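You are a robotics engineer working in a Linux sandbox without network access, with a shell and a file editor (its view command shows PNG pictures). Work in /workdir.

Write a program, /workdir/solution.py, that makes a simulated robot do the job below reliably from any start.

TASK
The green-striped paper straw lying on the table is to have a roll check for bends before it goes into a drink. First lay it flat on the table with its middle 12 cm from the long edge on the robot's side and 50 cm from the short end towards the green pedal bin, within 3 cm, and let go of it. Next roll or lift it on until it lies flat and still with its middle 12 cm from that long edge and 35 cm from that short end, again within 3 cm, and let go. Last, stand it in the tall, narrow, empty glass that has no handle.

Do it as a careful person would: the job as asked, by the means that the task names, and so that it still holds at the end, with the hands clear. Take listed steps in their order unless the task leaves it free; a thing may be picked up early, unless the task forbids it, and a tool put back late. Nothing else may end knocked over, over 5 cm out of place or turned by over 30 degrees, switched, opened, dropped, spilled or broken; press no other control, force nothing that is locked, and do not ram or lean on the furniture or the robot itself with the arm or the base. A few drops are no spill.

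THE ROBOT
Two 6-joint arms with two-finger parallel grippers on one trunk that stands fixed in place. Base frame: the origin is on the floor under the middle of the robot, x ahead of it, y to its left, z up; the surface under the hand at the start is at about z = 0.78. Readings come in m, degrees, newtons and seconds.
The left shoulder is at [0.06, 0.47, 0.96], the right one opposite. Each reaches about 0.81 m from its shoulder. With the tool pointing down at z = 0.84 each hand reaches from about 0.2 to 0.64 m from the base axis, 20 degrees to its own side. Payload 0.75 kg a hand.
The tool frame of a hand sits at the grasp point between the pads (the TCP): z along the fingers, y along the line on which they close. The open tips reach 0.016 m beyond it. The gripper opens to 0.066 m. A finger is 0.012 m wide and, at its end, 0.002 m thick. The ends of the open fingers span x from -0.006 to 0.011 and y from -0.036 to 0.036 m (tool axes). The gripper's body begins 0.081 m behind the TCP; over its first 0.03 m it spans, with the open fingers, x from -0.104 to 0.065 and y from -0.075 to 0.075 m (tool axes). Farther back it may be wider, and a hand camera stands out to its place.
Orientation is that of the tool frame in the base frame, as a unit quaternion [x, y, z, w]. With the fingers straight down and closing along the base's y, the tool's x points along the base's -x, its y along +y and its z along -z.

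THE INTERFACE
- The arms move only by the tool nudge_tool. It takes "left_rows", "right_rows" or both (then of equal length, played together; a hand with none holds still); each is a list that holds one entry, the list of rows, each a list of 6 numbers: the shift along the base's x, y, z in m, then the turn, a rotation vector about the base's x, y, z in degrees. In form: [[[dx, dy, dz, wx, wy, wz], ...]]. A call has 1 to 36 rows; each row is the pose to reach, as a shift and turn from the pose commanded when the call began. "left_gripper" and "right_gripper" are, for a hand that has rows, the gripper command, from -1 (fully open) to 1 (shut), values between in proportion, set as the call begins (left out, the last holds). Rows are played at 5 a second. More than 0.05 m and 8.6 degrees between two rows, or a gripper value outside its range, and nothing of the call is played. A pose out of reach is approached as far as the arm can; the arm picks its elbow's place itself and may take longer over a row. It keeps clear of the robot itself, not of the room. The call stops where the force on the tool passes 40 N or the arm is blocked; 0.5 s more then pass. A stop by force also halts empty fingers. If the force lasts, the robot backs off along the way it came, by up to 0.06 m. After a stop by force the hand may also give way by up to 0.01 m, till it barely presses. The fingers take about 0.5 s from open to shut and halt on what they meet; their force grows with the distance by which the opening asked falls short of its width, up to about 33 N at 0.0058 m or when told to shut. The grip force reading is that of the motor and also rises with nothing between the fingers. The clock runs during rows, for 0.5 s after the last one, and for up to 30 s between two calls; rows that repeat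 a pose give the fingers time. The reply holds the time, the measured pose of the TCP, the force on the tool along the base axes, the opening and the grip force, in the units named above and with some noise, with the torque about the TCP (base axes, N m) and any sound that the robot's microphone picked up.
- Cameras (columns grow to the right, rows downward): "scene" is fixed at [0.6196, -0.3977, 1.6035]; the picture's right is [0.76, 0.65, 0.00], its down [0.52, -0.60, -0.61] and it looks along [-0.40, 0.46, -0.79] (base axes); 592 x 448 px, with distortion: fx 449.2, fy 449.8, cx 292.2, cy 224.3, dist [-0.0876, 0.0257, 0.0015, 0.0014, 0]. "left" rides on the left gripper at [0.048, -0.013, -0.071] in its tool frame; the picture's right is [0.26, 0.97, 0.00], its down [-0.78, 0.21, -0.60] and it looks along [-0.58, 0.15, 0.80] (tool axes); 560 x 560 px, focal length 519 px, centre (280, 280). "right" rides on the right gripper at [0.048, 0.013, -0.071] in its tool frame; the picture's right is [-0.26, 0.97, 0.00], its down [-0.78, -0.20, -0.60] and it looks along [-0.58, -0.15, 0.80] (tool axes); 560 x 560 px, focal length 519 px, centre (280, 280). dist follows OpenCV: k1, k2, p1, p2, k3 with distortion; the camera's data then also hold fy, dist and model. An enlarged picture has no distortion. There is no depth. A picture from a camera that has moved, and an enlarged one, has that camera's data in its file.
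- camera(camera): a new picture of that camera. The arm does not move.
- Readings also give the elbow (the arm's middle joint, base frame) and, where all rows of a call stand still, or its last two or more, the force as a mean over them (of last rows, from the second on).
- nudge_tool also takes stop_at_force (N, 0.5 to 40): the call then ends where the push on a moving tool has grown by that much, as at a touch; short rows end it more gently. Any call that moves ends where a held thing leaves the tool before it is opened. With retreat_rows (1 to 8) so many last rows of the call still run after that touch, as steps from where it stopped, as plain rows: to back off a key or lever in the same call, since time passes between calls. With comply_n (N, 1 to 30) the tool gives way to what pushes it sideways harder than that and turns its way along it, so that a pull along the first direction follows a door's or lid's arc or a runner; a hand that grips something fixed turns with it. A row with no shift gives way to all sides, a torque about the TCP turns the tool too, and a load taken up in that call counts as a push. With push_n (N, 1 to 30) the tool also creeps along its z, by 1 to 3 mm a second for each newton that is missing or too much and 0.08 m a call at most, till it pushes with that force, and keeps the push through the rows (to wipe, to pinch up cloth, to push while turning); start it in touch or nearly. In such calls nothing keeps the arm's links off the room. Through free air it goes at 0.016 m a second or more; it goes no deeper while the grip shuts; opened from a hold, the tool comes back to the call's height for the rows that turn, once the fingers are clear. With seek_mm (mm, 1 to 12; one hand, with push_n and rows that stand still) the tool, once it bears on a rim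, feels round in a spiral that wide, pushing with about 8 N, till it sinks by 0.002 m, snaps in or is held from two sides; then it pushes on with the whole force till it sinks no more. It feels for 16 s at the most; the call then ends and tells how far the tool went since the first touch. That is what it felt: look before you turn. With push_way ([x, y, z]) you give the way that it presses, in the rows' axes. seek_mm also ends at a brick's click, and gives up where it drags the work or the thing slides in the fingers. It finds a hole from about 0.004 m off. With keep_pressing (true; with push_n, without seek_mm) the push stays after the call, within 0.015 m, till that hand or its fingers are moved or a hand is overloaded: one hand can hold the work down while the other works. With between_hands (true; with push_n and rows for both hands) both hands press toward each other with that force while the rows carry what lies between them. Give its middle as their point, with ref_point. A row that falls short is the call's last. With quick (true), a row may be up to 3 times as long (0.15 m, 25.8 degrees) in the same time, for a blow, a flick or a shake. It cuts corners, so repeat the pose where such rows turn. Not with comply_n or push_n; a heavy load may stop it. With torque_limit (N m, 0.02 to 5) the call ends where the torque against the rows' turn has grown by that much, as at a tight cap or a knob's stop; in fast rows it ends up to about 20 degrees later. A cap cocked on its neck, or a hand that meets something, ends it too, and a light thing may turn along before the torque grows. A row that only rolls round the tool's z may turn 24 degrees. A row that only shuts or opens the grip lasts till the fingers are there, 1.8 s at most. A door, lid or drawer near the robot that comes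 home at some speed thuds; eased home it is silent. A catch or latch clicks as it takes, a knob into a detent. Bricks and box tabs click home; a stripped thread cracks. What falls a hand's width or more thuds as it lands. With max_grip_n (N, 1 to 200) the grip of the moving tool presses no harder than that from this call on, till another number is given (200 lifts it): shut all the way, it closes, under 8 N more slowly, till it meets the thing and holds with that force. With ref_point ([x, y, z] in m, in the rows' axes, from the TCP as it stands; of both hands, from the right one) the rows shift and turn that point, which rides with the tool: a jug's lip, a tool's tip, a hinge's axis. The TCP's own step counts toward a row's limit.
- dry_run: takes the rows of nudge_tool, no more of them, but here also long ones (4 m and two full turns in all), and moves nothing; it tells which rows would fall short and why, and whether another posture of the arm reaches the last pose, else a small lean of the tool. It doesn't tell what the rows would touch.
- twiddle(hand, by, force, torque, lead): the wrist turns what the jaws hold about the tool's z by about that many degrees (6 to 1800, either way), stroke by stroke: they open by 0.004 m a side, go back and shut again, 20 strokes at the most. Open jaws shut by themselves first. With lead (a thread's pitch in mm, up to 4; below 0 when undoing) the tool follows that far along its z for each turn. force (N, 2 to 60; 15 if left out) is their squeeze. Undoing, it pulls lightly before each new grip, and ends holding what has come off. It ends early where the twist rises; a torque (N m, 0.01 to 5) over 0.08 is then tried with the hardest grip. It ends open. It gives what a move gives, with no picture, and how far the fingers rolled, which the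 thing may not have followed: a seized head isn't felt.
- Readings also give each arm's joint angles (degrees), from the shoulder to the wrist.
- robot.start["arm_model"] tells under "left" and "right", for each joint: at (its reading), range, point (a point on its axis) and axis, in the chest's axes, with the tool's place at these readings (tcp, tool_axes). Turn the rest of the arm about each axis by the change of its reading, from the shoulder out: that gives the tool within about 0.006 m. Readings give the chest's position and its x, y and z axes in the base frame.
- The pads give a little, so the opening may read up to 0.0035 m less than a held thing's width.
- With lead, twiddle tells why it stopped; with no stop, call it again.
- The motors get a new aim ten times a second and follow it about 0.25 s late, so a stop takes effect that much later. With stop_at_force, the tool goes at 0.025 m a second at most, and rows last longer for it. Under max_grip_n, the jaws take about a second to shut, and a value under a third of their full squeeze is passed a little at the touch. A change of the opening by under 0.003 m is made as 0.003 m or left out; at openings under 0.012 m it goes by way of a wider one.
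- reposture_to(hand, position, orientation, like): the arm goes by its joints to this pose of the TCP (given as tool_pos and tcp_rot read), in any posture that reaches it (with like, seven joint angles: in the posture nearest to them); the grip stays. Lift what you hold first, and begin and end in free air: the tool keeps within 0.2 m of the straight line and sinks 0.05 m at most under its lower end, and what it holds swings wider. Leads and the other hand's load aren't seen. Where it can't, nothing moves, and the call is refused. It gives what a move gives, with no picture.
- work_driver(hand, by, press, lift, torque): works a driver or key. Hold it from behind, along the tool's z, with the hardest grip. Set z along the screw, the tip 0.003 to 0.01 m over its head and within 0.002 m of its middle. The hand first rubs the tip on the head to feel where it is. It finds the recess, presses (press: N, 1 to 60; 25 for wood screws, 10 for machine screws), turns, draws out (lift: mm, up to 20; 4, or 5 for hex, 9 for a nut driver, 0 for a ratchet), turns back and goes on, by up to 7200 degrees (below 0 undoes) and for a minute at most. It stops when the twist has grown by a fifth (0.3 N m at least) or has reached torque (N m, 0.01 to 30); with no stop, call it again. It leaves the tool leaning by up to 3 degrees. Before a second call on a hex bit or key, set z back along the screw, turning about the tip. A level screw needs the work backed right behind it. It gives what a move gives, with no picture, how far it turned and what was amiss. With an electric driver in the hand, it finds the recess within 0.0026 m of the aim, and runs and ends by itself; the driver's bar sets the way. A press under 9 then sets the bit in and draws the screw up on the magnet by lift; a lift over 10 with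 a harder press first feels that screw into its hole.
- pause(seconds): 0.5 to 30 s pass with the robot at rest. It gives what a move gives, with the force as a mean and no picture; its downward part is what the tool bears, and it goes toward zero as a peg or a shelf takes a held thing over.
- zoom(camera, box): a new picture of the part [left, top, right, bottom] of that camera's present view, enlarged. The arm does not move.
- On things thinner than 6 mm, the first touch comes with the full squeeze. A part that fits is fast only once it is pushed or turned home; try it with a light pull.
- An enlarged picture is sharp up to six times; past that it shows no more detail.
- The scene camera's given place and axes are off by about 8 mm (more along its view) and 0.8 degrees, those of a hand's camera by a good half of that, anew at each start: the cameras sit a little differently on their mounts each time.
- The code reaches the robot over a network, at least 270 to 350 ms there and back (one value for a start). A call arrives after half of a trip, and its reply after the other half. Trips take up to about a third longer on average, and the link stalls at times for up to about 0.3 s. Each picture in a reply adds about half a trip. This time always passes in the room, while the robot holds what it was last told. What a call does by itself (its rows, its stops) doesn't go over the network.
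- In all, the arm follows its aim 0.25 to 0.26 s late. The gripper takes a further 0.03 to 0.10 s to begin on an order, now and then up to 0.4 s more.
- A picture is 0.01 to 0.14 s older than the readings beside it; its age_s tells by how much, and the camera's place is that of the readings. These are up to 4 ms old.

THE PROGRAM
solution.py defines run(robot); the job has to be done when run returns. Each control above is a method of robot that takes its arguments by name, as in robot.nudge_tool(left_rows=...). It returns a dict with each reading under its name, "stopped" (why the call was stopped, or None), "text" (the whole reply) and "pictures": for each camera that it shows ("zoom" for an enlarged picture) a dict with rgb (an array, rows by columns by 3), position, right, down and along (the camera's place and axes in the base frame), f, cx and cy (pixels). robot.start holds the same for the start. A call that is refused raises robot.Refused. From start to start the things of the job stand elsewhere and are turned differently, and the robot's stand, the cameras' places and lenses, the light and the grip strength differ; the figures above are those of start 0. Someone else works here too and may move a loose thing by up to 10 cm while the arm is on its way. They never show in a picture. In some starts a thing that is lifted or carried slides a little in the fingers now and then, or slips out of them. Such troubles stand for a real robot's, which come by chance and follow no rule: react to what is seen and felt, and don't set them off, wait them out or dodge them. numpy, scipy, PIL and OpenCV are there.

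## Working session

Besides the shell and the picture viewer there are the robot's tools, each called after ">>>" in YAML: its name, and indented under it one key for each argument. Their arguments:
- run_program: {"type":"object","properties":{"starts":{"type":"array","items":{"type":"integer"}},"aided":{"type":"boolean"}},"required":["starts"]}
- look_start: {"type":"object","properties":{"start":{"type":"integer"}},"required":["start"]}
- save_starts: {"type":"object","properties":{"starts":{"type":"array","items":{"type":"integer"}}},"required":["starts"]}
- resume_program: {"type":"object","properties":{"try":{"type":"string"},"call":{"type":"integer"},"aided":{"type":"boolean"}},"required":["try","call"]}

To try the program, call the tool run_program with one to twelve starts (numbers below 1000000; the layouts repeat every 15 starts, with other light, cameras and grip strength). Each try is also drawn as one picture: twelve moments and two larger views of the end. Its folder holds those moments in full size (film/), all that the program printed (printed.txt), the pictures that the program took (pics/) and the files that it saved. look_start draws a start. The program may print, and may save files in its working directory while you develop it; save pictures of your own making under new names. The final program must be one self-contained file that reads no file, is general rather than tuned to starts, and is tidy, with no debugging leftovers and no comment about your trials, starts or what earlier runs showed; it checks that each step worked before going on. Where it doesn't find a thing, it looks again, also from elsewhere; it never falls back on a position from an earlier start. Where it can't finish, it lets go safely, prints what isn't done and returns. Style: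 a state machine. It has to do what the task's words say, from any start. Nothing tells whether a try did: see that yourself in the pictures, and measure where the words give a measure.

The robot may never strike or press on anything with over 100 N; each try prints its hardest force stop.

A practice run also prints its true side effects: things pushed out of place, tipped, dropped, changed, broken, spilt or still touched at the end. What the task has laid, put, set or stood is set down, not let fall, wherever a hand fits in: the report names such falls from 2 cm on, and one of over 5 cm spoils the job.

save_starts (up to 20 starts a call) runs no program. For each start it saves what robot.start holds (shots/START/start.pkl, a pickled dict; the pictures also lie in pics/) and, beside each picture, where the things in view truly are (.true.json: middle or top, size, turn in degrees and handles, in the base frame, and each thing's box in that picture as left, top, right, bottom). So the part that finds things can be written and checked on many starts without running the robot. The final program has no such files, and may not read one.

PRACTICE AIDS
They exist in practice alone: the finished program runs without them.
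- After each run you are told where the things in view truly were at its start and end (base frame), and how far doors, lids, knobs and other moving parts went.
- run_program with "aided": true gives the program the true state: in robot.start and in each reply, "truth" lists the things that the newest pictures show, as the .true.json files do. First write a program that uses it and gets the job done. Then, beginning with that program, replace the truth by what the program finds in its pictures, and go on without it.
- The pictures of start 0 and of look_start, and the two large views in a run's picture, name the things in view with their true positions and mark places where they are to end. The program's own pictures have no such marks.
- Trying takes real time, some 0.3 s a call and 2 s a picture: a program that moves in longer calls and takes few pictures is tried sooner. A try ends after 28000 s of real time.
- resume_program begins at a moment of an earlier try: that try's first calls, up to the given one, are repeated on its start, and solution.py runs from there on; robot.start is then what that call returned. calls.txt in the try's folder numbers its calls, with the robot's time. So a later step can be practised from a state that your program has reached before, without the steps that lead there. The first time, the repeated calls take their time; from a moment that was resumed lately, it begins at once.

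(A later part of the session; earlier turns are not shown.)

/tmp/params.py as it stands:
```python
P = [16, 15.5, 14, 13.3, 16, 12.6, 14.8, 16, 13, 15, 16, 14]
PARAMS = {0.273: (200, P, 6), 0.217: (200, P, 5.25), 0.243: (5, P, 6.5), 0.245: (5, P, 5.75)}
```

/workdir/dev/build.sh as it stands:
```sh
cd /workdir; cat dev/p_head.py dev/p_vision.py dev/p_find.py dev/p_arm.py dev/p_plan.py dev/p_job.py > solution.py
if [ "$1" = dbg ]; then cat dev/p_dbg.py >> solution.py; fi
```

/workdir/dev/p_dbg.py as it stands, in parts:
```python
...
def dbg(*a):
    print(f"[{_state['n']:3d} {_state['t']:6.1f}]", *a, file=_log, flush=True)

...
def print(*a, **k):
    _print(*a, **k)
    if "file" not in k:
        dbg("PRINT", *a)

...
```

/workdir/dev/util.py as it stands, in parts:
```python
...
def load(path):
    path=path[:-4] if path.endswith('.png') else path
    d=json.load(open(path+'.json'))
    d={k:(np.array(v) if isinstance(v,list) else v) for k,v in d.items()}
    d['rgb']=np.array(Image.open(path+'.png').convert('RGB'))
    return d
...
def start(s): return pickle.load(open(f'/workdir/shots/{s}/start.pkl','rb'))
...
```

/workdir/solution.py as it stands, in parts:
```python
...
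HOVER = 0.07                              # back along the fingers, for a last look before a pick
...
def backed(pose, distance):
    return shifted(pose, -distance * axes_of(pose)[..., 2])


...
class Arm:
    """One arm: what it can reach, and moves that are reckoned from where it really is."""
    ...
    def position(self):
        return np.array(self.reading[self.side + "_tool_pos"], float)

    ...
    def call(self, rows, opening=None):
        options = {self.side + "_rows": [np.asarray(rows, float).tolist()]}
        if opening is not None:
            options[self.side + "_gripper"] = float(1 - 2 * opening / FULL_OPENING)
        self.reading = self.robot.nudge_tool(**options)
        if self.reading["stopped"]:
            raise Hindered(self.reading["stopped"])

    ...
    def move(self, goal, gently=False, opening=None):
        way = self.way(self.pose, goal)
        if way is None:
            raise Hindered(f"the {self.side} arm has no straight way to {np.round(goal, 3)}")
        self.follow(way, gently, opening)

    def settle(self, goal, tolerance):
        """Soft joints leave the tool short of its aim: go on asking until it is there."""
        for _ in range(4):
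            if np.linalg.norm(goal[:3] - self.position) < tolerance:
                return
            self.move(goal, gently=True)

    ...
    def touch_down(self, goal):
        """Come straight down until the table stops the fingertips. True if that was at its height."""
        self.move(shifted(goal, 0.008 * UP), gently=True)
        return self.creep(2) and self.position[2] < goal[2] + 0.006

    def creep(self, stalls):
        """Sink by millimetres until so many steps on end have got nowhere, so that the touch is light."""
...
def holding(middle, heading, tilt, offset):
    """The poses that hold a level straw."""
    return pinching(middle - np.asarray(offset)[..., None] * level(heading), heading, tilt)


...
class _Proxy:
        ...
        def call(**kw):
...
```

>>> run_program:
  starts: [1,2,3,5,7,8]
  aided: true

```text
start 1: the program ran to its end; ended at 761 s after 573 calls; force stops 0; side effects: straws straw3 broken; picture: runs/017_start1/film.png
truly, at the start (base frame, m): paper straw middle [0.432, 0.273, 0.783], turned -90.0 degrees; table front strip top [0.375, 0.35, 0.78], turned -90.0 degrees; tall glass middle [0.36, -0.192, 0.855], turned 126.0 degrees; artificial flower bunch middle [0.644, 0.157, 0.877], turned -90.0 degrees
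truly, at the end (base frame, m): paper straw middle [0.364, -0.065, 0.782], turned -35.0 degrees; table front strip top [0.375, 0.35, 0.78], turned -90.0 degrees; tall glass top [0.36, -0.192, 0.794], turned 126.0 degrees; tall glass middle [0.36, -0.192, 0.855], turned 126.0 degrees; dial middle [0.59, -0.366, 0.828], turned to 0.0 degrees (shut 0.0, open 355.0); kitchen timer middle [0.59, -0.366, 0.797], turned -90.0 degrees
truly, parts that move: dial turns from 0 (shut) to 355 (open) degrees: 0 at the start, 0 to 0 on the way, 0 at the end
PICK: stopped in row 2 (left hand): the held thing left the tool; the commanded pose is now the measured one
PICK: the straw is not in the fingers
Done: the straw lies 12.0 cm from the edge, 50.0 cm from the end.
PICK: the straw is not in the fingers
PICK: stopped in row 2 (left hand): the held thing left the tool; the commanded pose is now the measured one
PICK: the straw is not in the fingers
PICK: the straw is not in the fingers
PICK: the straw is not in the fingers
PICK: the straw is not in the fingers
Done: the straw lies 11.9 cm from the edge, 35.2 cm from the end.
PICK: the straw is not in the fingers
PICK: the straw is not in the fingers
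PICK: the straw is not in the fingers
Not done: stand the straw in the glass

start 2: the program ran to its end; ended at 234 s after 173 calls; force stops 0; side effects: none; picture: runs/017_start2/film.png
truly, at the start (base frame, m): paper straw middle [0.373, 0.083, 0.783], turned -90.0 degrees; tall glass middle [0.393, -0.282, 0.855], turned -74.0 degrees; artificial flower bunch middle [0.594, 0.057, 0.877], turned -90.0 degrees; woven flower basket middle [0.607, 0.065, 0.826], turned -90.0 degrees; clear plastic tub middle [0.6, 0.25, 0.812], turned -88.0 degrees; spoon middle [0.6, -0.17, 0.789], turned -4.0 degrees; coconut jelly middle [0.599, 0.25, 0.79]; teaspoon middle [0.57, -0.34, 0.787], turned 5.0 degrees; dial middle [0.57, -0.44, 0.828], turned to 0.0 degrees (shut 0.0, open 355.0); serving spoon middle [0.63, -0.235, 0.791], turned 3.0 degrees; bar spoon middle [0.64, -0.295, 0.784], turned -2.0 degrees
truly, at the end (base frame, m): paper straw middle [0.383, -0.298, 0.891], turned 36.0 degrees; table front strip top [0.325, 0.25, 0.78], turned -90.0 degrees; tall glass middle [0.393, -0.282, 0.855], turned -74.0 degrees; dial middle [0.57, -0.44, 0.828], turned to 0.0 degrees (shut 0.0, open 355.0); kitchen timer middle [0.57, -0.44, 0.797], turned -90.0 degrees; glass mug middle [0.562, 0.682, 0.846], turned 110.0 degrees; teaspoon middle [0.57, -0.34, 0.787], turned 5.0 degrees
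truly, parts that move: dial turns from 0 (shut) to 355 (open) degrees: 0 at the start, 0 to 0 on the way, 0 at the end
Done: the straw lies 12.1 cm from the edge, 49.5 cm from the end.
Done: the straw lies 12.1 cm from the edge, 34.7 cm from the end.
Done: the straw stands in the glass.

start 3: the program ran to its end; ended at 394 s after 291 calls; force stops 0; side effects: straws straw3 broken; picture: runs/017_start3/film.png
truly, at the start (base frame, m): paper straw middle [0.451, 0.21, 0.783], turned -90.0 degrees; table front strip top [0.375, 0.35, 0.78], turned -90.0 degrees; tall glass middle [0.453, -0.167, 0.855], turned -106.0 degrees; artificial flower bunch middle [0.644, 0.158, 0.877], turned -90.0 degrees; woven flower basket middle [0.657, 0.165, 0.826], turned -90.0 degrees; clear plastic tub middle [0.65, 0.35, 0.812], turned -88.0 degrees; coconut jelly middle [0.649, 0.35, 0.79]; teaspoon middle [0.619, -0.24, 0.787], turned 5.0 degrees; spoon middle [0.649, -0.07, 0.789], turned -4.0 degrees; dial middle [0.619, -0.34, 0.828], turned to 0.0 degrees (shut 0.0, open 355.0); kitchen timer middle [0.619, -0.34, 0.797], turned -90.0 degrees; serving spoon middle [0.679, -0.135, 0.791], turned 3.0 degrees; bar spoon middle [0.689, -0.195, 0.784], turned -2.0 degrees
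truly, at the end (base frame, m): paper straw middle [0.437, -0.176, 0.89], turned -170.0 degrees; table front strip top [0.375, 0.35, 0.78], turned -90.0 degrees; tall glass top [0.453, -0.167, 0.794], turned -106.0 degrees; tall glass middle [0.453, -0.167, 0.855], turned -106.0 degrees; dial middle [0.619, -0.34, 0.828], turned to 0.0 degrees (shut 0.0, open 355.0); kitchen timer middle [0.619, -0.34, 0.797], turned -90.0 degrees
truly, parts that move: dial turns from 0 (shut) to 355 (open) degrees: 0 at the start, 0 to 0 on the way, 0 at the end
PICK: stopped in row 2 (left hand): the held thing left the tool; the commanded pose is now the measured one
PICK: stopped in row 2 (left hand): the held thing left the tool; the commanded pose is now the measured one
Done: the straw lies 12.0 cm from the edge, 49.8 cm from the end.
PICK: the straw is not in the fingers
PICK: the straw is not in the fingers
Done: the straw lies 11.9 cm from the edge, 34.9 cm from the end.
Done: the straw stands in the glass.

start 5: the program ran to its end; ended at 629 s after 481 calls; force stops 0; side effects: straws straw3 broken; picture: runs/017_start5/film.png
truly, at the start (base frame, m): paper straw middle [0.438, 0.217, 0.783], turned -90.0 degrees; table front strip top [0.425, 0.35, 0.78], turned -90.0 degrees; tall glass top [0.496, -0.122, 0.794], turned -129.0 degrees; tall glass middle [0.496, -0.122, 0.855], turned -129.0 degrees; artificial flower bunch middle [0.694, 0.157, 0.877], turned -90.0 degrees; woven flower basket middle [0.707, 0.165, 0.826], turned -90.0 degrees; clear plastic tub middle [0.7, 0.35, 0.812], turned -88.0 degrees; coconut jelly middle [0.699, 0.35, 0.79]
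truly, at the end (base frame, m): paper straw middle [0.394, 0.232, 0.782], turned -54.0 degrees; table front strip top [0.425, 0.35, 0.78], turned -90.0 degrees; tall glass top [0.496, -0.122, 0.794], turned -129.0 degrees; dial middle [0.64, -0.379, 0.828], turned to 0.0 degrees (shut 0.0, open 355.0); tall glass middle [0.496, -0.122, 0.855], turned -129.0 degrees
truly, parts that move: dial turns from 0 (shut) to 355 (open) degrees: 0 at the start, 0 to 0 on the way, 0 at the end
PICK: the straw is not in the fingers
PICK: the straw is not in the fingers
PICK: the straw is not in the fingers
PICK: the straw is not in the fingers
PICK: the straw is not in the fingers
PICK: the straw is not in the fingers
PICK: the straw is not in the fingers
PICK: the straw is not in the fingers
PICK: the straw is not in the fingers
PICK: stopped in row 2 (left hand): the held thing left the tool; the commanded pose is now the measured one
PICK: the straw is not in the fingers
PICK: the straw is not in the fingers
PICK: the straw is not in the fingers
Not done: lay the straw 50 cm from the short end; lay the straw 35 cm from the short end; stand the straw in the glass

start 7: the program ran to its end; ended at 328 s after 241 calls; force stops 0; side effects: straws straw3 broken; picture: runs/017_start7/film.png
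truly, at the start (base frame, m): paper straw middle [0.414, 0.243, 0.783], turned -90.0 degrees; table front strip top [0.375, 0.35, 0.78], turned -90.0 degrees; tall glass middle [0.406, -0.189, 0.855], turned 159.0 degrees; artificial flower bunch middle [0.644, 0.157, 0.877], turned -90.0 degrees; woven flower basket middle [0.657, 0.165, 0.826], turned -90.0 degrees; clear plastic tub middle [0.65, 0.35, 0.812], turned -88.0 degrees; coconut jelly middle [0.649, 0.35, 0.79]
truly, at the end (base frame, m): paper straw middle [0.425, -0.189, 0.891], turned -164.0 degrees; table front strip top [0.375, 0.35, 0.78], turned -90.0 degrees; tall glass top [0.406, -0.189, 0.794], turned 159.0 degrees; tall glass middle [0.406, -0.189, 0.855], turned 159.0 degrees; dial middle [0.59, -0.292, 0.828], turned to 0.0 degrees (shut 0.0, open 355.0)
truly, parts that move: dial turns from 0 (shut) to 355 (open) degrees: 0 at the start, 0 to 0 on the way, 0 at the end
PICK: stopped in row 2 (left hand): the held thing left the tool; the commanded pose is now the measured one
Done: the straw lies 11.9 cm from the edge, 49.8 cm from the end.
PICK: stopped in row 2 (left hand): the held thing left the tool; the commanded pose is now the measured one
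Done: the straw lies 12.0 cm from the edge, 35.0 cm from the end.
Done: the straw stands in the glass.

start 8: the program ran to its end; ended at 557 s after 402 calls; force stops 0; side effects: straws straw3 broken; picture: runs/017_start8/film.png
truly, at the start (base frame, m): paper straw middle [0.405, 0.245, 0.783], turned -90.0 degrees; table front strip top [0.325, 0.3, 0.78], turned -90.0 degrees; tall glass middle [0.308, -0.174, 0.855], turned 73.0 degrees; teaspoon middle [0.54, -0.258, 0.787], turned 5.0 degrees; dial middle [0.54, -0.358, 0.828], turned to 0.0 degrees (shut 0.0, open 355.0); spoon middle [0.57, -0.088, 0.789], turned -4.0 degrees; kitchen timer middle [0.54, -0.358, 0.797], turned -90.0 degrees; artificial flower bunch middle [0.594, 0.108, 0.877], turned -90.0 degrees; bar spoon middle [0.61, -0.213, 0.784], turned -2.0 degrees; serving spoon middle [0.6, -0.153, 0.791], turned 3.0 degrees; woven flower basket middle [0.607, 0.115, 0.826], turned -90.0 degrees
truly, at the end (base frame, m): paper straw middle [0.297, -0.163, 0.889], turned 172.0 degrees; table front strip top [0.325, 0.3, 0.78], turned -90.0 degrees; tall glass top [0.308, -0.174, 0.794], turned 73.0 degrees; dial middle [0.54, -0.358, 0.828], turned to 0.0 degrees (shut 0.0, open 355.0); tall glass middle [0.308, -0.174, 0.855], turned 73.0 degrees; kitchen timer middle [0.54, -0.358, 0.797], turned -90.0 degrees; clear plastic tub middle [0.6, 0.3, 0.812], turned -88.0 degrees
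truly, parts that move: dial turns from 0 (shut) to 355 (open) degrees: 0 at the start, 0 to 0 on the way, 0 at the end
Done: the straw lies 12.2 cm from the edge, 49.8 cm from the end.
PICK: the straw is not in the fingers
PICK: the straw is not in the fingers
PICK: the straw is not in the fingers
PICK: the straw is not in the fingers
PICK: the fingers did not come down beside the straw
PICK: the straw is not in the fingers
Done: the straw lies 12.1 cm from the edge, 35.3 cm from the end.
STAND: the straw is not in the fingers
STAND: the straw is not in the fingers
Done: the straw stands in the glass.
```

```bash
cd /workdir && cat > dev/grips2.py <<'EOF'
import sys,glob,re
N=int(sys.argv[2]) if len(sys.argv)>2 else 4
for d in sorted(glob.glob(f'/workdir/runs/{int(sys.argv[1]):03d}_*'),key=lambda d:int(d.split('start')[1])):
    print(d.split('/')[-1]); line=None;pz=None;k=0
    for l in open(d+'/dbg.txt'):
        if '== ' in l:
            if line and k<N: print('  ',line); k+=1
            line='' if '== pick' in l else None; gripped=0
        if line is None: continue
        m=re.search(r'\[ *(\d+) .*?\] +([lr]) n=(\d+) d=\[(.*?)\] g=(\S+) -> \[(.*?)\] h=(\S+) t=(\S+) roll=(\S+) w=(\S+) gf=(\S+) F=\[(.*?)\](.*)',l)
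        if not m: continue
        n,side,rows,dd,g,pos,h,t,roll,w,gf,F,rest=m.groups()
        dd=[float(v) for v in dd.split()]; z=float(pos.split()[2]); fz=float(F.split(',')[2])
        if g!='None' and not any(dd):
            if not gripped: line+=f'#{n}{side} t{float(t):.0f} z{z*1000:.1f} '
            gripped=1; line+=f' {(1-float(g))*33:.1f}>{float(w)*1000:.1f}@{gf}(F{fz:.0f})'+('!' if rest.strip() else '')
        elif gripped: line+=f' {(z-pz)*1000:+.1f}'+(f'[{float(w)*1000:.1f}@{gf}]' if dd[2]>0 else '')
        pz=z
EOF
python dev/grips2.py 17 4
```

```text
017_start1
   #38l t-0 z795.0  13.0>14.8@5.1(F15) +0.0 13.0>14.8@4.9(F17) 3.6>3.8@3.0(F0)!
   #97l t-0 z795.3  13.0>14.5@4.2(F11) +0.0 13.0>14.2@3.8(F12) 4.4>4.6@0.7(F14) +6.9[4.6@0.5] +22.4[4.6@0.4]
   #130l t0 z795.2  13.0>14.5@4.4(F10) +0.0 13.0>14.5@4.2(F12) 8.0>10.4@5.1(F12) 13.0>13.3@0.0(F10) 4.6>3.8@0.3(F11) +7.8[4.1@1.5] +22.0[4.1@1.7]
   #189l t10 z794.2  13.0>13.6@0.1(F11) +0.0 13.0>13.3@0.1(F12) 4.6>4.9@0.0(F9) +7.2[5.5@0.0] +23.7[5.5@0.2]
017_start2
   #37l t10 z794.7  13.0>13.3@1.7(F9) +0.0 13.0>13.3@1.8(F10) 4.6>5.4@3.2(F12) +3.5[5.3@2.3] +27.1[5.3@2.6]
   #92r t10 z796.6  13.0>13.5@1.0(F8) +0.0 13.0>13.7@1.7(F9) 8.0>8.1@1.9(F10) 13.0>12.7@0.0(F1) 8.0>7.6@0.1(F-1) 13.0>12.7@0.1(F-2) 8.0>7.3@0.0(F0) 13.0>13.3@0.0(F2) 4.6>5.3@2.5(F1) +2.9[5.3@2.4] +24.8[5.3@1.9]
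   #144r t-10 z797.9  13.0>13.3@2.4(F10) +0.0 13.0>13.3@1.8(F11) 4.6>5.4@2.8(F13) +5.7[5.3@2.2] +20.9[5.3@2.1]
017_start3
   #33l t10 z797.5  13.0>12.6@0.0(F7) +0.0 13.0>12.3@0.0(F8) 8.0>8.4@0.2(F5) 13.0>12.9@0.1(F3) 3.8>4.5@0.1(F-0)!
   #64l t0 z796.4  13.0>13.5@0.1(F6) -0.1 13.0>13.2@0.0(F8) 4.4>4.2@1.0(F3)!
   #94l t-10 z796.7  13.0>12.6@0.0(F4) -0.3 13.0>12.6@0.0(F6) 8.0>9.0@0.1(F6) 13.0>12.9@0.1(F1) 3.8>4.2@1.2(F0) +10.1[4.2@0.4] +17.8[4.2@0.7]
   #143l t20 z798.0  13.0>12.9@0.9(F5) +0.0 13.0>12.6@0.0(F8) 8.0>9.0@0.3(F7) 13.0>12.6@0.1(F2) 8.0>7.5@0.0(F1) 13.0>13.2@0.2(F2) 4.4>4.2@0.0(F1) +8.5[4.2@0.0] +17.9[4.2@0.0]
017_start5
   #38l t-0 z795.6  13.0>13.7@3.1(F9) +0.0 13.0>13.7@2.4(F10) 8.0>8.5@4.2(F11) 13.0>13.3@0.1(F9) 4.6>5.9@4.6(F11) +9.7[4.8@0.1] +18.8[4.8@0.0]
   #73l t-10 z795.1  13.0>13.3@1.0(F8) -0.1 13.0>13.3@0.1(F9) 4.6>4.8@1.2(F6) +9.4[4.4@0.0] +19.9[4.4@0.2]
   #107l t-0 z795.7  13.0>13.7@1.1(F6) +0.0 13.0>13.3@0.1(F9) 4.6>4.8@1.5(F6) +9.8[4.4@0.0] +20.0[4.4@0.1]
   #141l t0 z795.8  13.0>14.4@2.9(F8) +0.0 13.0>14.4@2.8(F8) 8.0>10.0@4.7(F11) 13.0>12.6@0.1(F8) 8.0>8.9@5.0(F11) 13.0>12.2@0.1(F13) 4.4>5.6@2.6(F8) +11.2[4.8@0.1] +18.1[4.8@0.0]
017_start7
   #38l t-0 z796.2  13.0>12.9@1.7(F12) +0.0 13.0>12.9@1.2(F10) 3.8>4.1@4.0(F0)!
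   #72l t-0 z796.0  13.0>14.6@4.2(F15) +0.0 13.0>14.5@3.5(F13) 8.0>10.2@4.8(F12) 13.0>13.4@0.1(F1) 8.0>8.8@0.2(F-1) 13.0>12.8@0.1(F1) 3.6>4.9@4.8(F0) +10.9[4.9@4.9] +18.6[4.9@4.6]
   #120l t10 z798.1  13.0>12.9@0.9(F7) +0.0 13.0>12.9@0.8(F8) 3.8>4.3@0.9(F-1)!
   #152l t10 z797.9  13.0>13.1@1.1(F8) -0.1 13.0>13.1@1.8(F10) 4.2>4.9@2.5(F10) +9.4[4.6@1.8] +19.0[4.6@1.7]
017_start8
   #34l t-30 z795.3  13.0>14.7@3.6(F13) +0.0 13.0>14.9@4.2(F14) 3.8>5.8@5.2(F16) +14.5[2.9@20.5] +12.0[2.8@20.3]
   #81l t20 z796.8  13.0>13.2@0.4(F6) +0.0 13.0>13.5@1.1(F7) 8.0>7.7@1.7(F9) 13.0>13.3@0.0(F0) 4.6>4.7@0.0(F0) +11.0[4.7@0.1] +18.2[4.7@0.1]
   #122l t20 z797.0  13.0>12.7@0.1(F7) +0.0 13.0>13.0@1.1(F10) 4.0>4.0@0.1(F7) +9.8[4.0@0.4] +20.6[4.0@0.0]
   #153l t20 z802.2  13.0>13.0@0.2(F5) -0.1 13.0>13.0@0.1(F5) 4.0>3.9@0.1(F4) +11.7[3.9@0.1] +15.7[3.9@0.1]
```

```bash
cd /workdir && ls runs/017_start5/pics/*left.png | head -16 | tr '\n' ' '; grep -n "TRUTH straw" runs/017_start5/dbg.txt | head -8; python -c "
import json
t=json.load(open('shots/5/pics/000_scene.true.json')) if 0 else None
import glob
f=glob.glob('shots/5/**/*scene*.true.json',recursive=True)[0]
d=json.load(open(f))
d=d if isinstance(d,list) else d.get('things',d)
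print([x for x in d if 'straw' in x['name']])"; sed -n '/== pick/,/== look/p' runs/017_start5/dbg.txt | head -45 | cut -c1-210 | tail -22
```

```text
runs/017_start5/pics/000_left.png runs/017_start5/pics/005_left.png runs/017_start5/pics/008_left.png runs/017_start5/pics/022_left.png runs/017_start5/pics/030_left.png runs/017_start5/pics/034_left.png runs/017_start5/pics/066_left.png runs/017_start5/pics/074_left.png runs/017_start5/pics/076_left.png runs/017_start5/pics/105_left.png runs/017_start5/pics/113_left.png runs/017_start5/pics/116_left.png runs/017_start5/pics/143_left.png runs/017_start5/pics/151_left.png runs/017_start5/pics/154_left.png runs/017_start5/pics/185_left.png 1:[  0    0.0]    TRUTH straw [0.438, 0.217, 0.783] -90.0 0 [0.78, 0.786]
56:[ 41   66.2]    TRUTH straw [0.441, 0.217, 0.783] -91.0 23 [0.779, 0.787]
59:[ 43   69.0]    TRUTH straw [0.442, 0.217, 0.783] -88.0 23 [0.779, 0.787]
61:[ 44   70.7]    TRUTH straw [0.433, 0.221, 0.783] -87.0 23 [0.779, 0.787]
107:[ 76  113.7]    TRUTH straw [0.437, 0.222, 0.783] -86.0 23 [0.779, 0.787]
109:[ 77  115.1]    TRUTH straw [0.429, 0.223, 0.783] -84.0 23 [0.779, 0.787]
156:[110  157.2]    TRUTH straw [0.432, 0.223, 0.783] -84.0 23 [0.779, 0.787]
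158:[111  158.4]    TRUTH straw [0.425, 0.224, 0.783] -81.0 23 [0.779, 0.787]
[{'name': 'paper straw', 'centre': [0.438, 0.217, 0.783], 'size': [0.197, 0.006, 0.006], 'yaw': -90.0, 'tilt': 0, 'foot_top_z': [0.78, 0.786], 'box': [303, 196, 377, 241]}]
[ 40   64.8]   l n=2 d=[0. 0. 0. 0. 0. 0.] g=0.6060606060606061 -> [0.4411 0.2517 0.7956] h=-269.9 t=-0.1 roll=-0.2 w=0.0137 gf=2.4 F=[-3.7, 2.5, 9.7]  
[ 41   66.2]   l n=2 d=[0. 0. 0. 0. 0. 0.] g=0.7575757575757576 -> [0.441  0.2516 0.7956] h=-269.9 t=-0.1 roll=-0.2 w=0.0085 gf=4.2 F=[0.5, 0.6, 11.1]  
[ 41   66.2]    TRUTH straw [0.441, 0.217, 0.783] -91.0 23 [0.779, 0.787]
[ 42   67.7]   l n=2 d=[0. 0. 0. 0. 0. 0.] g=0.6060606060606061 -> [0.442  0.2515 0.7955] h=-269.8 t=-0.2 roll=-0.6 w=0.0133 gf=0.1 F=[-0.4, 0.2, 9.3]  
[ 43   69.0]   l n=2 d=[0. 0. 0. 0. 0. 0.] g=0.8606060606060606 -> [0.4407 0.2512 0.7955] h=-270.0 t=-0.1 roll=-0.2 w=0.0059 gf=4.6 F=[-8.5, 5.1, 11.4]  
[ 43   69.0]    TRUTH straw [0.442, 0.217, 0.783] -88.0 23 [0.779, 0.787]
[ 44   70.7]   l n=2 d=[ 0.     0.     0.03  -0.     0.243 -0.   ] g=None -> [0.4334 0.2549 0.8052] h=-270.0 t=1.2 roll=2.3 w=0.0048 gf=0.1 F=[-2.7, 0.3, -8.2]  
[ 44   70.7]    TRUTH straw [0.433, 0.221, 0.783] -87.0 23 [0.779, 0.787]
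[ 45   71.9]   l n=2 d=[ 0.006 -0.005  0.021 -1.21  -2.353  0.266] g=None -> [0.4395 0.2502 0.824 ] h=-269.4 t=-0.2 roll=-0.1 w=0.0048 gf=0.0 F=[-0.3, 1.0, -8.4]  
[ 45   71.9] PRINT PICK: the straw is not in the fingers
[ 45   71.9] == recover step 0
[ 46   73.4]    pause {'seconds': 0.5}
[ 47   74.8]   l n=2 d=[0. 0. 0. 0. 0. 0.] g=-0.33333333333333326 -> [0.4405 0.2495 0.8251] h=-269.5 t=-0.2 roll=-0.4 w=0.0437 gf=0.1 F=[3.9, -0.6, -5.8]  
[ 48   76.4]   l n=4 d=[-0.     0.     0.07  -0.003  0.404 -0.   ] g=None -> [0.4429 0.2486 0.8925] h=-269.5 t=-0.2 roll=0.0 w=0.0437 gf=0.0 F=[-2.3, 0.0, -9.4]  
[ 49   77.7]    pause {'seconds': 0.5}
[ 49   77.7] == look step 0
[ 56   84.5] == pick step 0
[ 57   93.4]   l n=23 d=[  0.14   -0.211  -0.067  -2.992  24.562 151.061] g=-0.33333333333333326 -> [0.4273 0.2419 1.0282] h=-267.7 t=-8.5 roll=1.9 w=0.0437 gf=0.0 F=[-13.8, 8.2, -5.7]  
[ 58   95.3]   l n=5 d=[ 0.007 -0.004 -0.164 -1.43  -1.946  0.804] g=-0.33333333333333326 -> [0.4371 0.236  0.87  ] h=-266.8 t=-10.2 roll=-0.8 w=0.0437 gf=0.0 F=[3.3, -2.6, 5.6]  
[ 59   95.3]    zoom {'camera': 'scene', 'box': [80, 184, 336, 378]}
[ 60   95.3]    camera {'camera': 'left'}
[ 60   95.3]      straw in left (15, [0, 1], [316.0, -25.0, 197.0, 371.0])
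```

```bash
cd /workdir && python -c "
from PIL import Image
a=['runs/017_start5/pics/%03d_left.png'%k for k in (34,76,116,154)]
W=Image.new('RGB',(1600,700))
for i,f in enumerate(a): W.paste(Image.open(f).crop((130,0,370,420)).resize((400,700),Image.LANCZOS),(400*i,0))
W.save('/tmp/m.png')"; grep -n "TRUTH straw" runs/017_start5/dbg.txt | tail -22 | cut -c1-90
```

```text
357:[250  332.2]    TRUTH straw [0.412, 0.227, 0.783] -69.0 23 [0.779, 0.787]
404:[283  374.3]    TRUTH straw [0.415, 0.229, 0.783] -70.0 23 [0.779, 0.787]
406:[284  375.6]    TRUTH straw [0.408, 0.227, 0.783] -66.0 23 [0.779, 0.787]
408:[285  376.8]    TRUTH straw [0.407, 0.227, 0.783] -66.0 23 [0.779, 0.787]
451:[314  412.2]    TRUTH straw [0.41, 0.228, 0.783] -63.0 41 [0.779, 0.787]
453:[315  413.4]    TRUTH straw [0.399, 0.229, 0.791] -63.0 28 [0.786, 0.797]
455:[316  414.6]    TRUTH straw [0.408, 0.224, 0.813] -64.0 27 [0.807, 0.819]
459:[317  416.0]    TRUTH straw [0.409, 0.224, 0.814] -64.0 27 [0.808, 0.819]
461:[318  417.4]    TRUTH straw [0.406, 0.222, 0.782] -64.0 64 [0.777, 0.786]
499:[344  448.1]    TRUTH straw [0.406, 0.221, 0.782] -61.0 65 [0.778, 0.786]
503:[345  449.4]    TRUTH straw [0.406, 0.221, 0.782] -61.0 66 [0.778, 0.786]
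505:[346  450.4]    TRUTH straw [0.402, 0.223, 0.782] -61.0 69 [0.778, 0.786]
509:[349  454.0]    TRUTH straw [0.403, 0.223, 0.782] -61.0 63 [0.777, 0.786]
562:[386  505.2]    TRUTH straw [0.404, 0.224, 0.782] -62.0 63 [0.777, 0.786]
564:[387  506.4]    TRUTH straw [0.4, 0.223, 0.782] -59.0 96 [0.779, 0.785]
566:[388  507.6]    TRUTH straw [0.402, 0.224, 0.782] -59.0 27 [0.778, 0.786]
609:[417  541.3]    TRUTH straw [0.408, 0.227, 0.782] -58.0 27 [0.778, 0.786]
611:[418  542.5]    TRUTH straw [0.398, 0.23, 0.782] -56.0 52 [0.777, 0.786]
613:[419  543.9]    TRUTH straw [0.398, 0.23, 0.782] -56.0 63 [0.777, 0.786]
665:[455  588.9]    TRUTH straw [0.399, 0.231, 0.782] -55.0 63 [0.777, 0.786]
669:[458  592.6]    TRUTH straw [0.402, 0.233, 0.782] -55.0 60 [0.777, 0.786]
671:[459  593.8]    TRUTH straw [0.394, 0.232, 0.782] -54.0 63 [0.777, 0.786]
```

View /tmp/m.png

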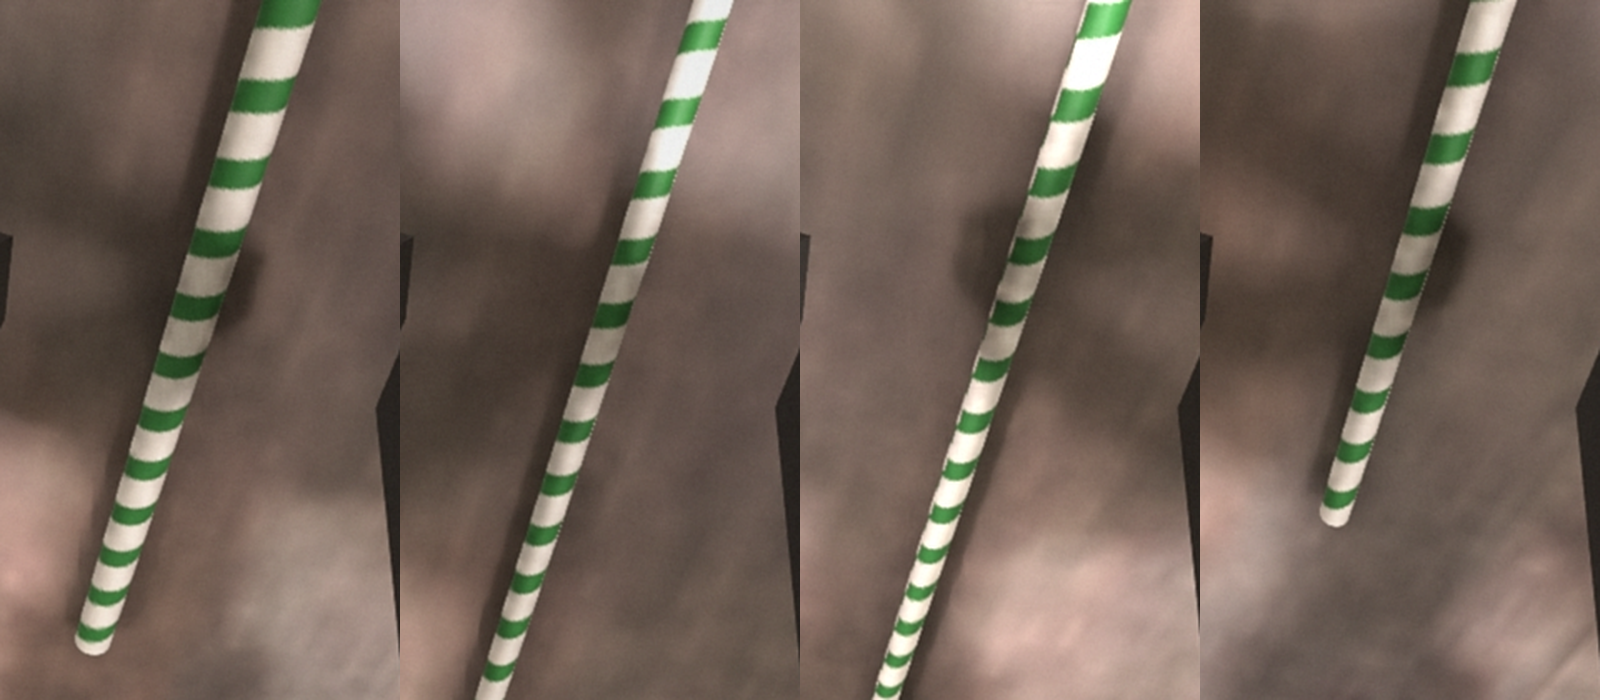

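```bash
cd /workdir && cat > dev/x_grip5.py <<'EOF'

def _exp(robot):
    arm = Arm(robot, "left")
    st = [t for t in robot.start["truth"] if t["name"] == "paper straw"][0]
    lo, hi, over, count = PARAMS[round(float(robot.start["pictures"]["scene"]["position"][0]), 4)]
    note = [""]
    def ask(w, **k):
        r = arm.reading = robot.nudge_tool(left_rows=[[[0.0] * 6] * 2], left_gripper=1 - 2 * w / 66, **k)
        if r["stopped"]:
            note[0] += "!"
        return r["left_gripper_width"] * 1000
    gf = lambda: arm.reading["left_grip_force"]
    pick = holding(np.array(st["centre"]), -90., 0., 0.03)
    arm.move(backed(pick, HOVER), opening=0.044)
    arm.move(backed(pick, 0.025), gently=True); arm.settle(backed(pick, 0.02), 0.005)
    arm.touch_down(pick)
    ask(16); arm.creep(1)
    z = arm.position[2]
    out = [f"aim {lo}-{hi} +{over}: fr{gf()}"]
    for k in range(4):
        arm.call([[0, 0, 0.003, 0, 0, 0]])
        ask(22); ask(15)
        out.append(f"fr{gf()}({1000 * (arm.position[2] - z):.1f})")
        if gf() < 0.4 and k > 0:
            break
    for n in range(count):
        for k in range(12):
            pre = ask(13)
            aim = lo + (2 * pre - lo) % 2
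            if aim <= hi:
                break
            ask(8.5)
            if k % 4 == 3:
                ask(66)
        else:
            continue
        note[0] = ""
        w = ask(aim + over)
        f = gf()
        arm.reading = robot.nudge_tool(left_rows=[[[0.0, 0, 0.0002, 0, 0, 0], [0.0] * 6]])
        out.append(f"{aim:.1f}>{w:.1f}@{f}{note[0]}" + (f"/{arm.opening*1000:.1f}@{gf()}" if abs(gf() - f) > 1.2 else ""))
        if note[0] or gf() > 12 or arm.opening < 0.0046:
            break
    ask(30)
    arm.move(backed(pick, HOVER))
    dbg("RESULT", *out)
_run = _exp
EOF
python - <<'EOF'
import pickle
conds={1:(3.5,4.2,0,8),5:(3.5,4.2,0,8),7:(3.5,4.2,0,8),
       8:(3.7,4.4,0.7,12),16:(3.7,4.4,0.7,12),20:(3.7,4.4,0.7,12),22:(3.7,4.4,0.7,12),3:(3.7,4.4,0.7,12),
       23:(4.4,5.0,0.5,12),31:(4.4,5.0,0.5,12)}
P={round(float(pickle.load(open(f'/workdir/shots/{s}/start.pkl','rb'))['pictures']['scene']['position'][0]),4):c for s,c in conds.items()}
print(len(P)); open('/tmp/params.py','w').write(f"\nPARAMS = {P}\n")
EOF
sh dev/build.sh dbg; cat /tmp/params.py dev/x_grip5.py >> solution.py
```

```text
10
```

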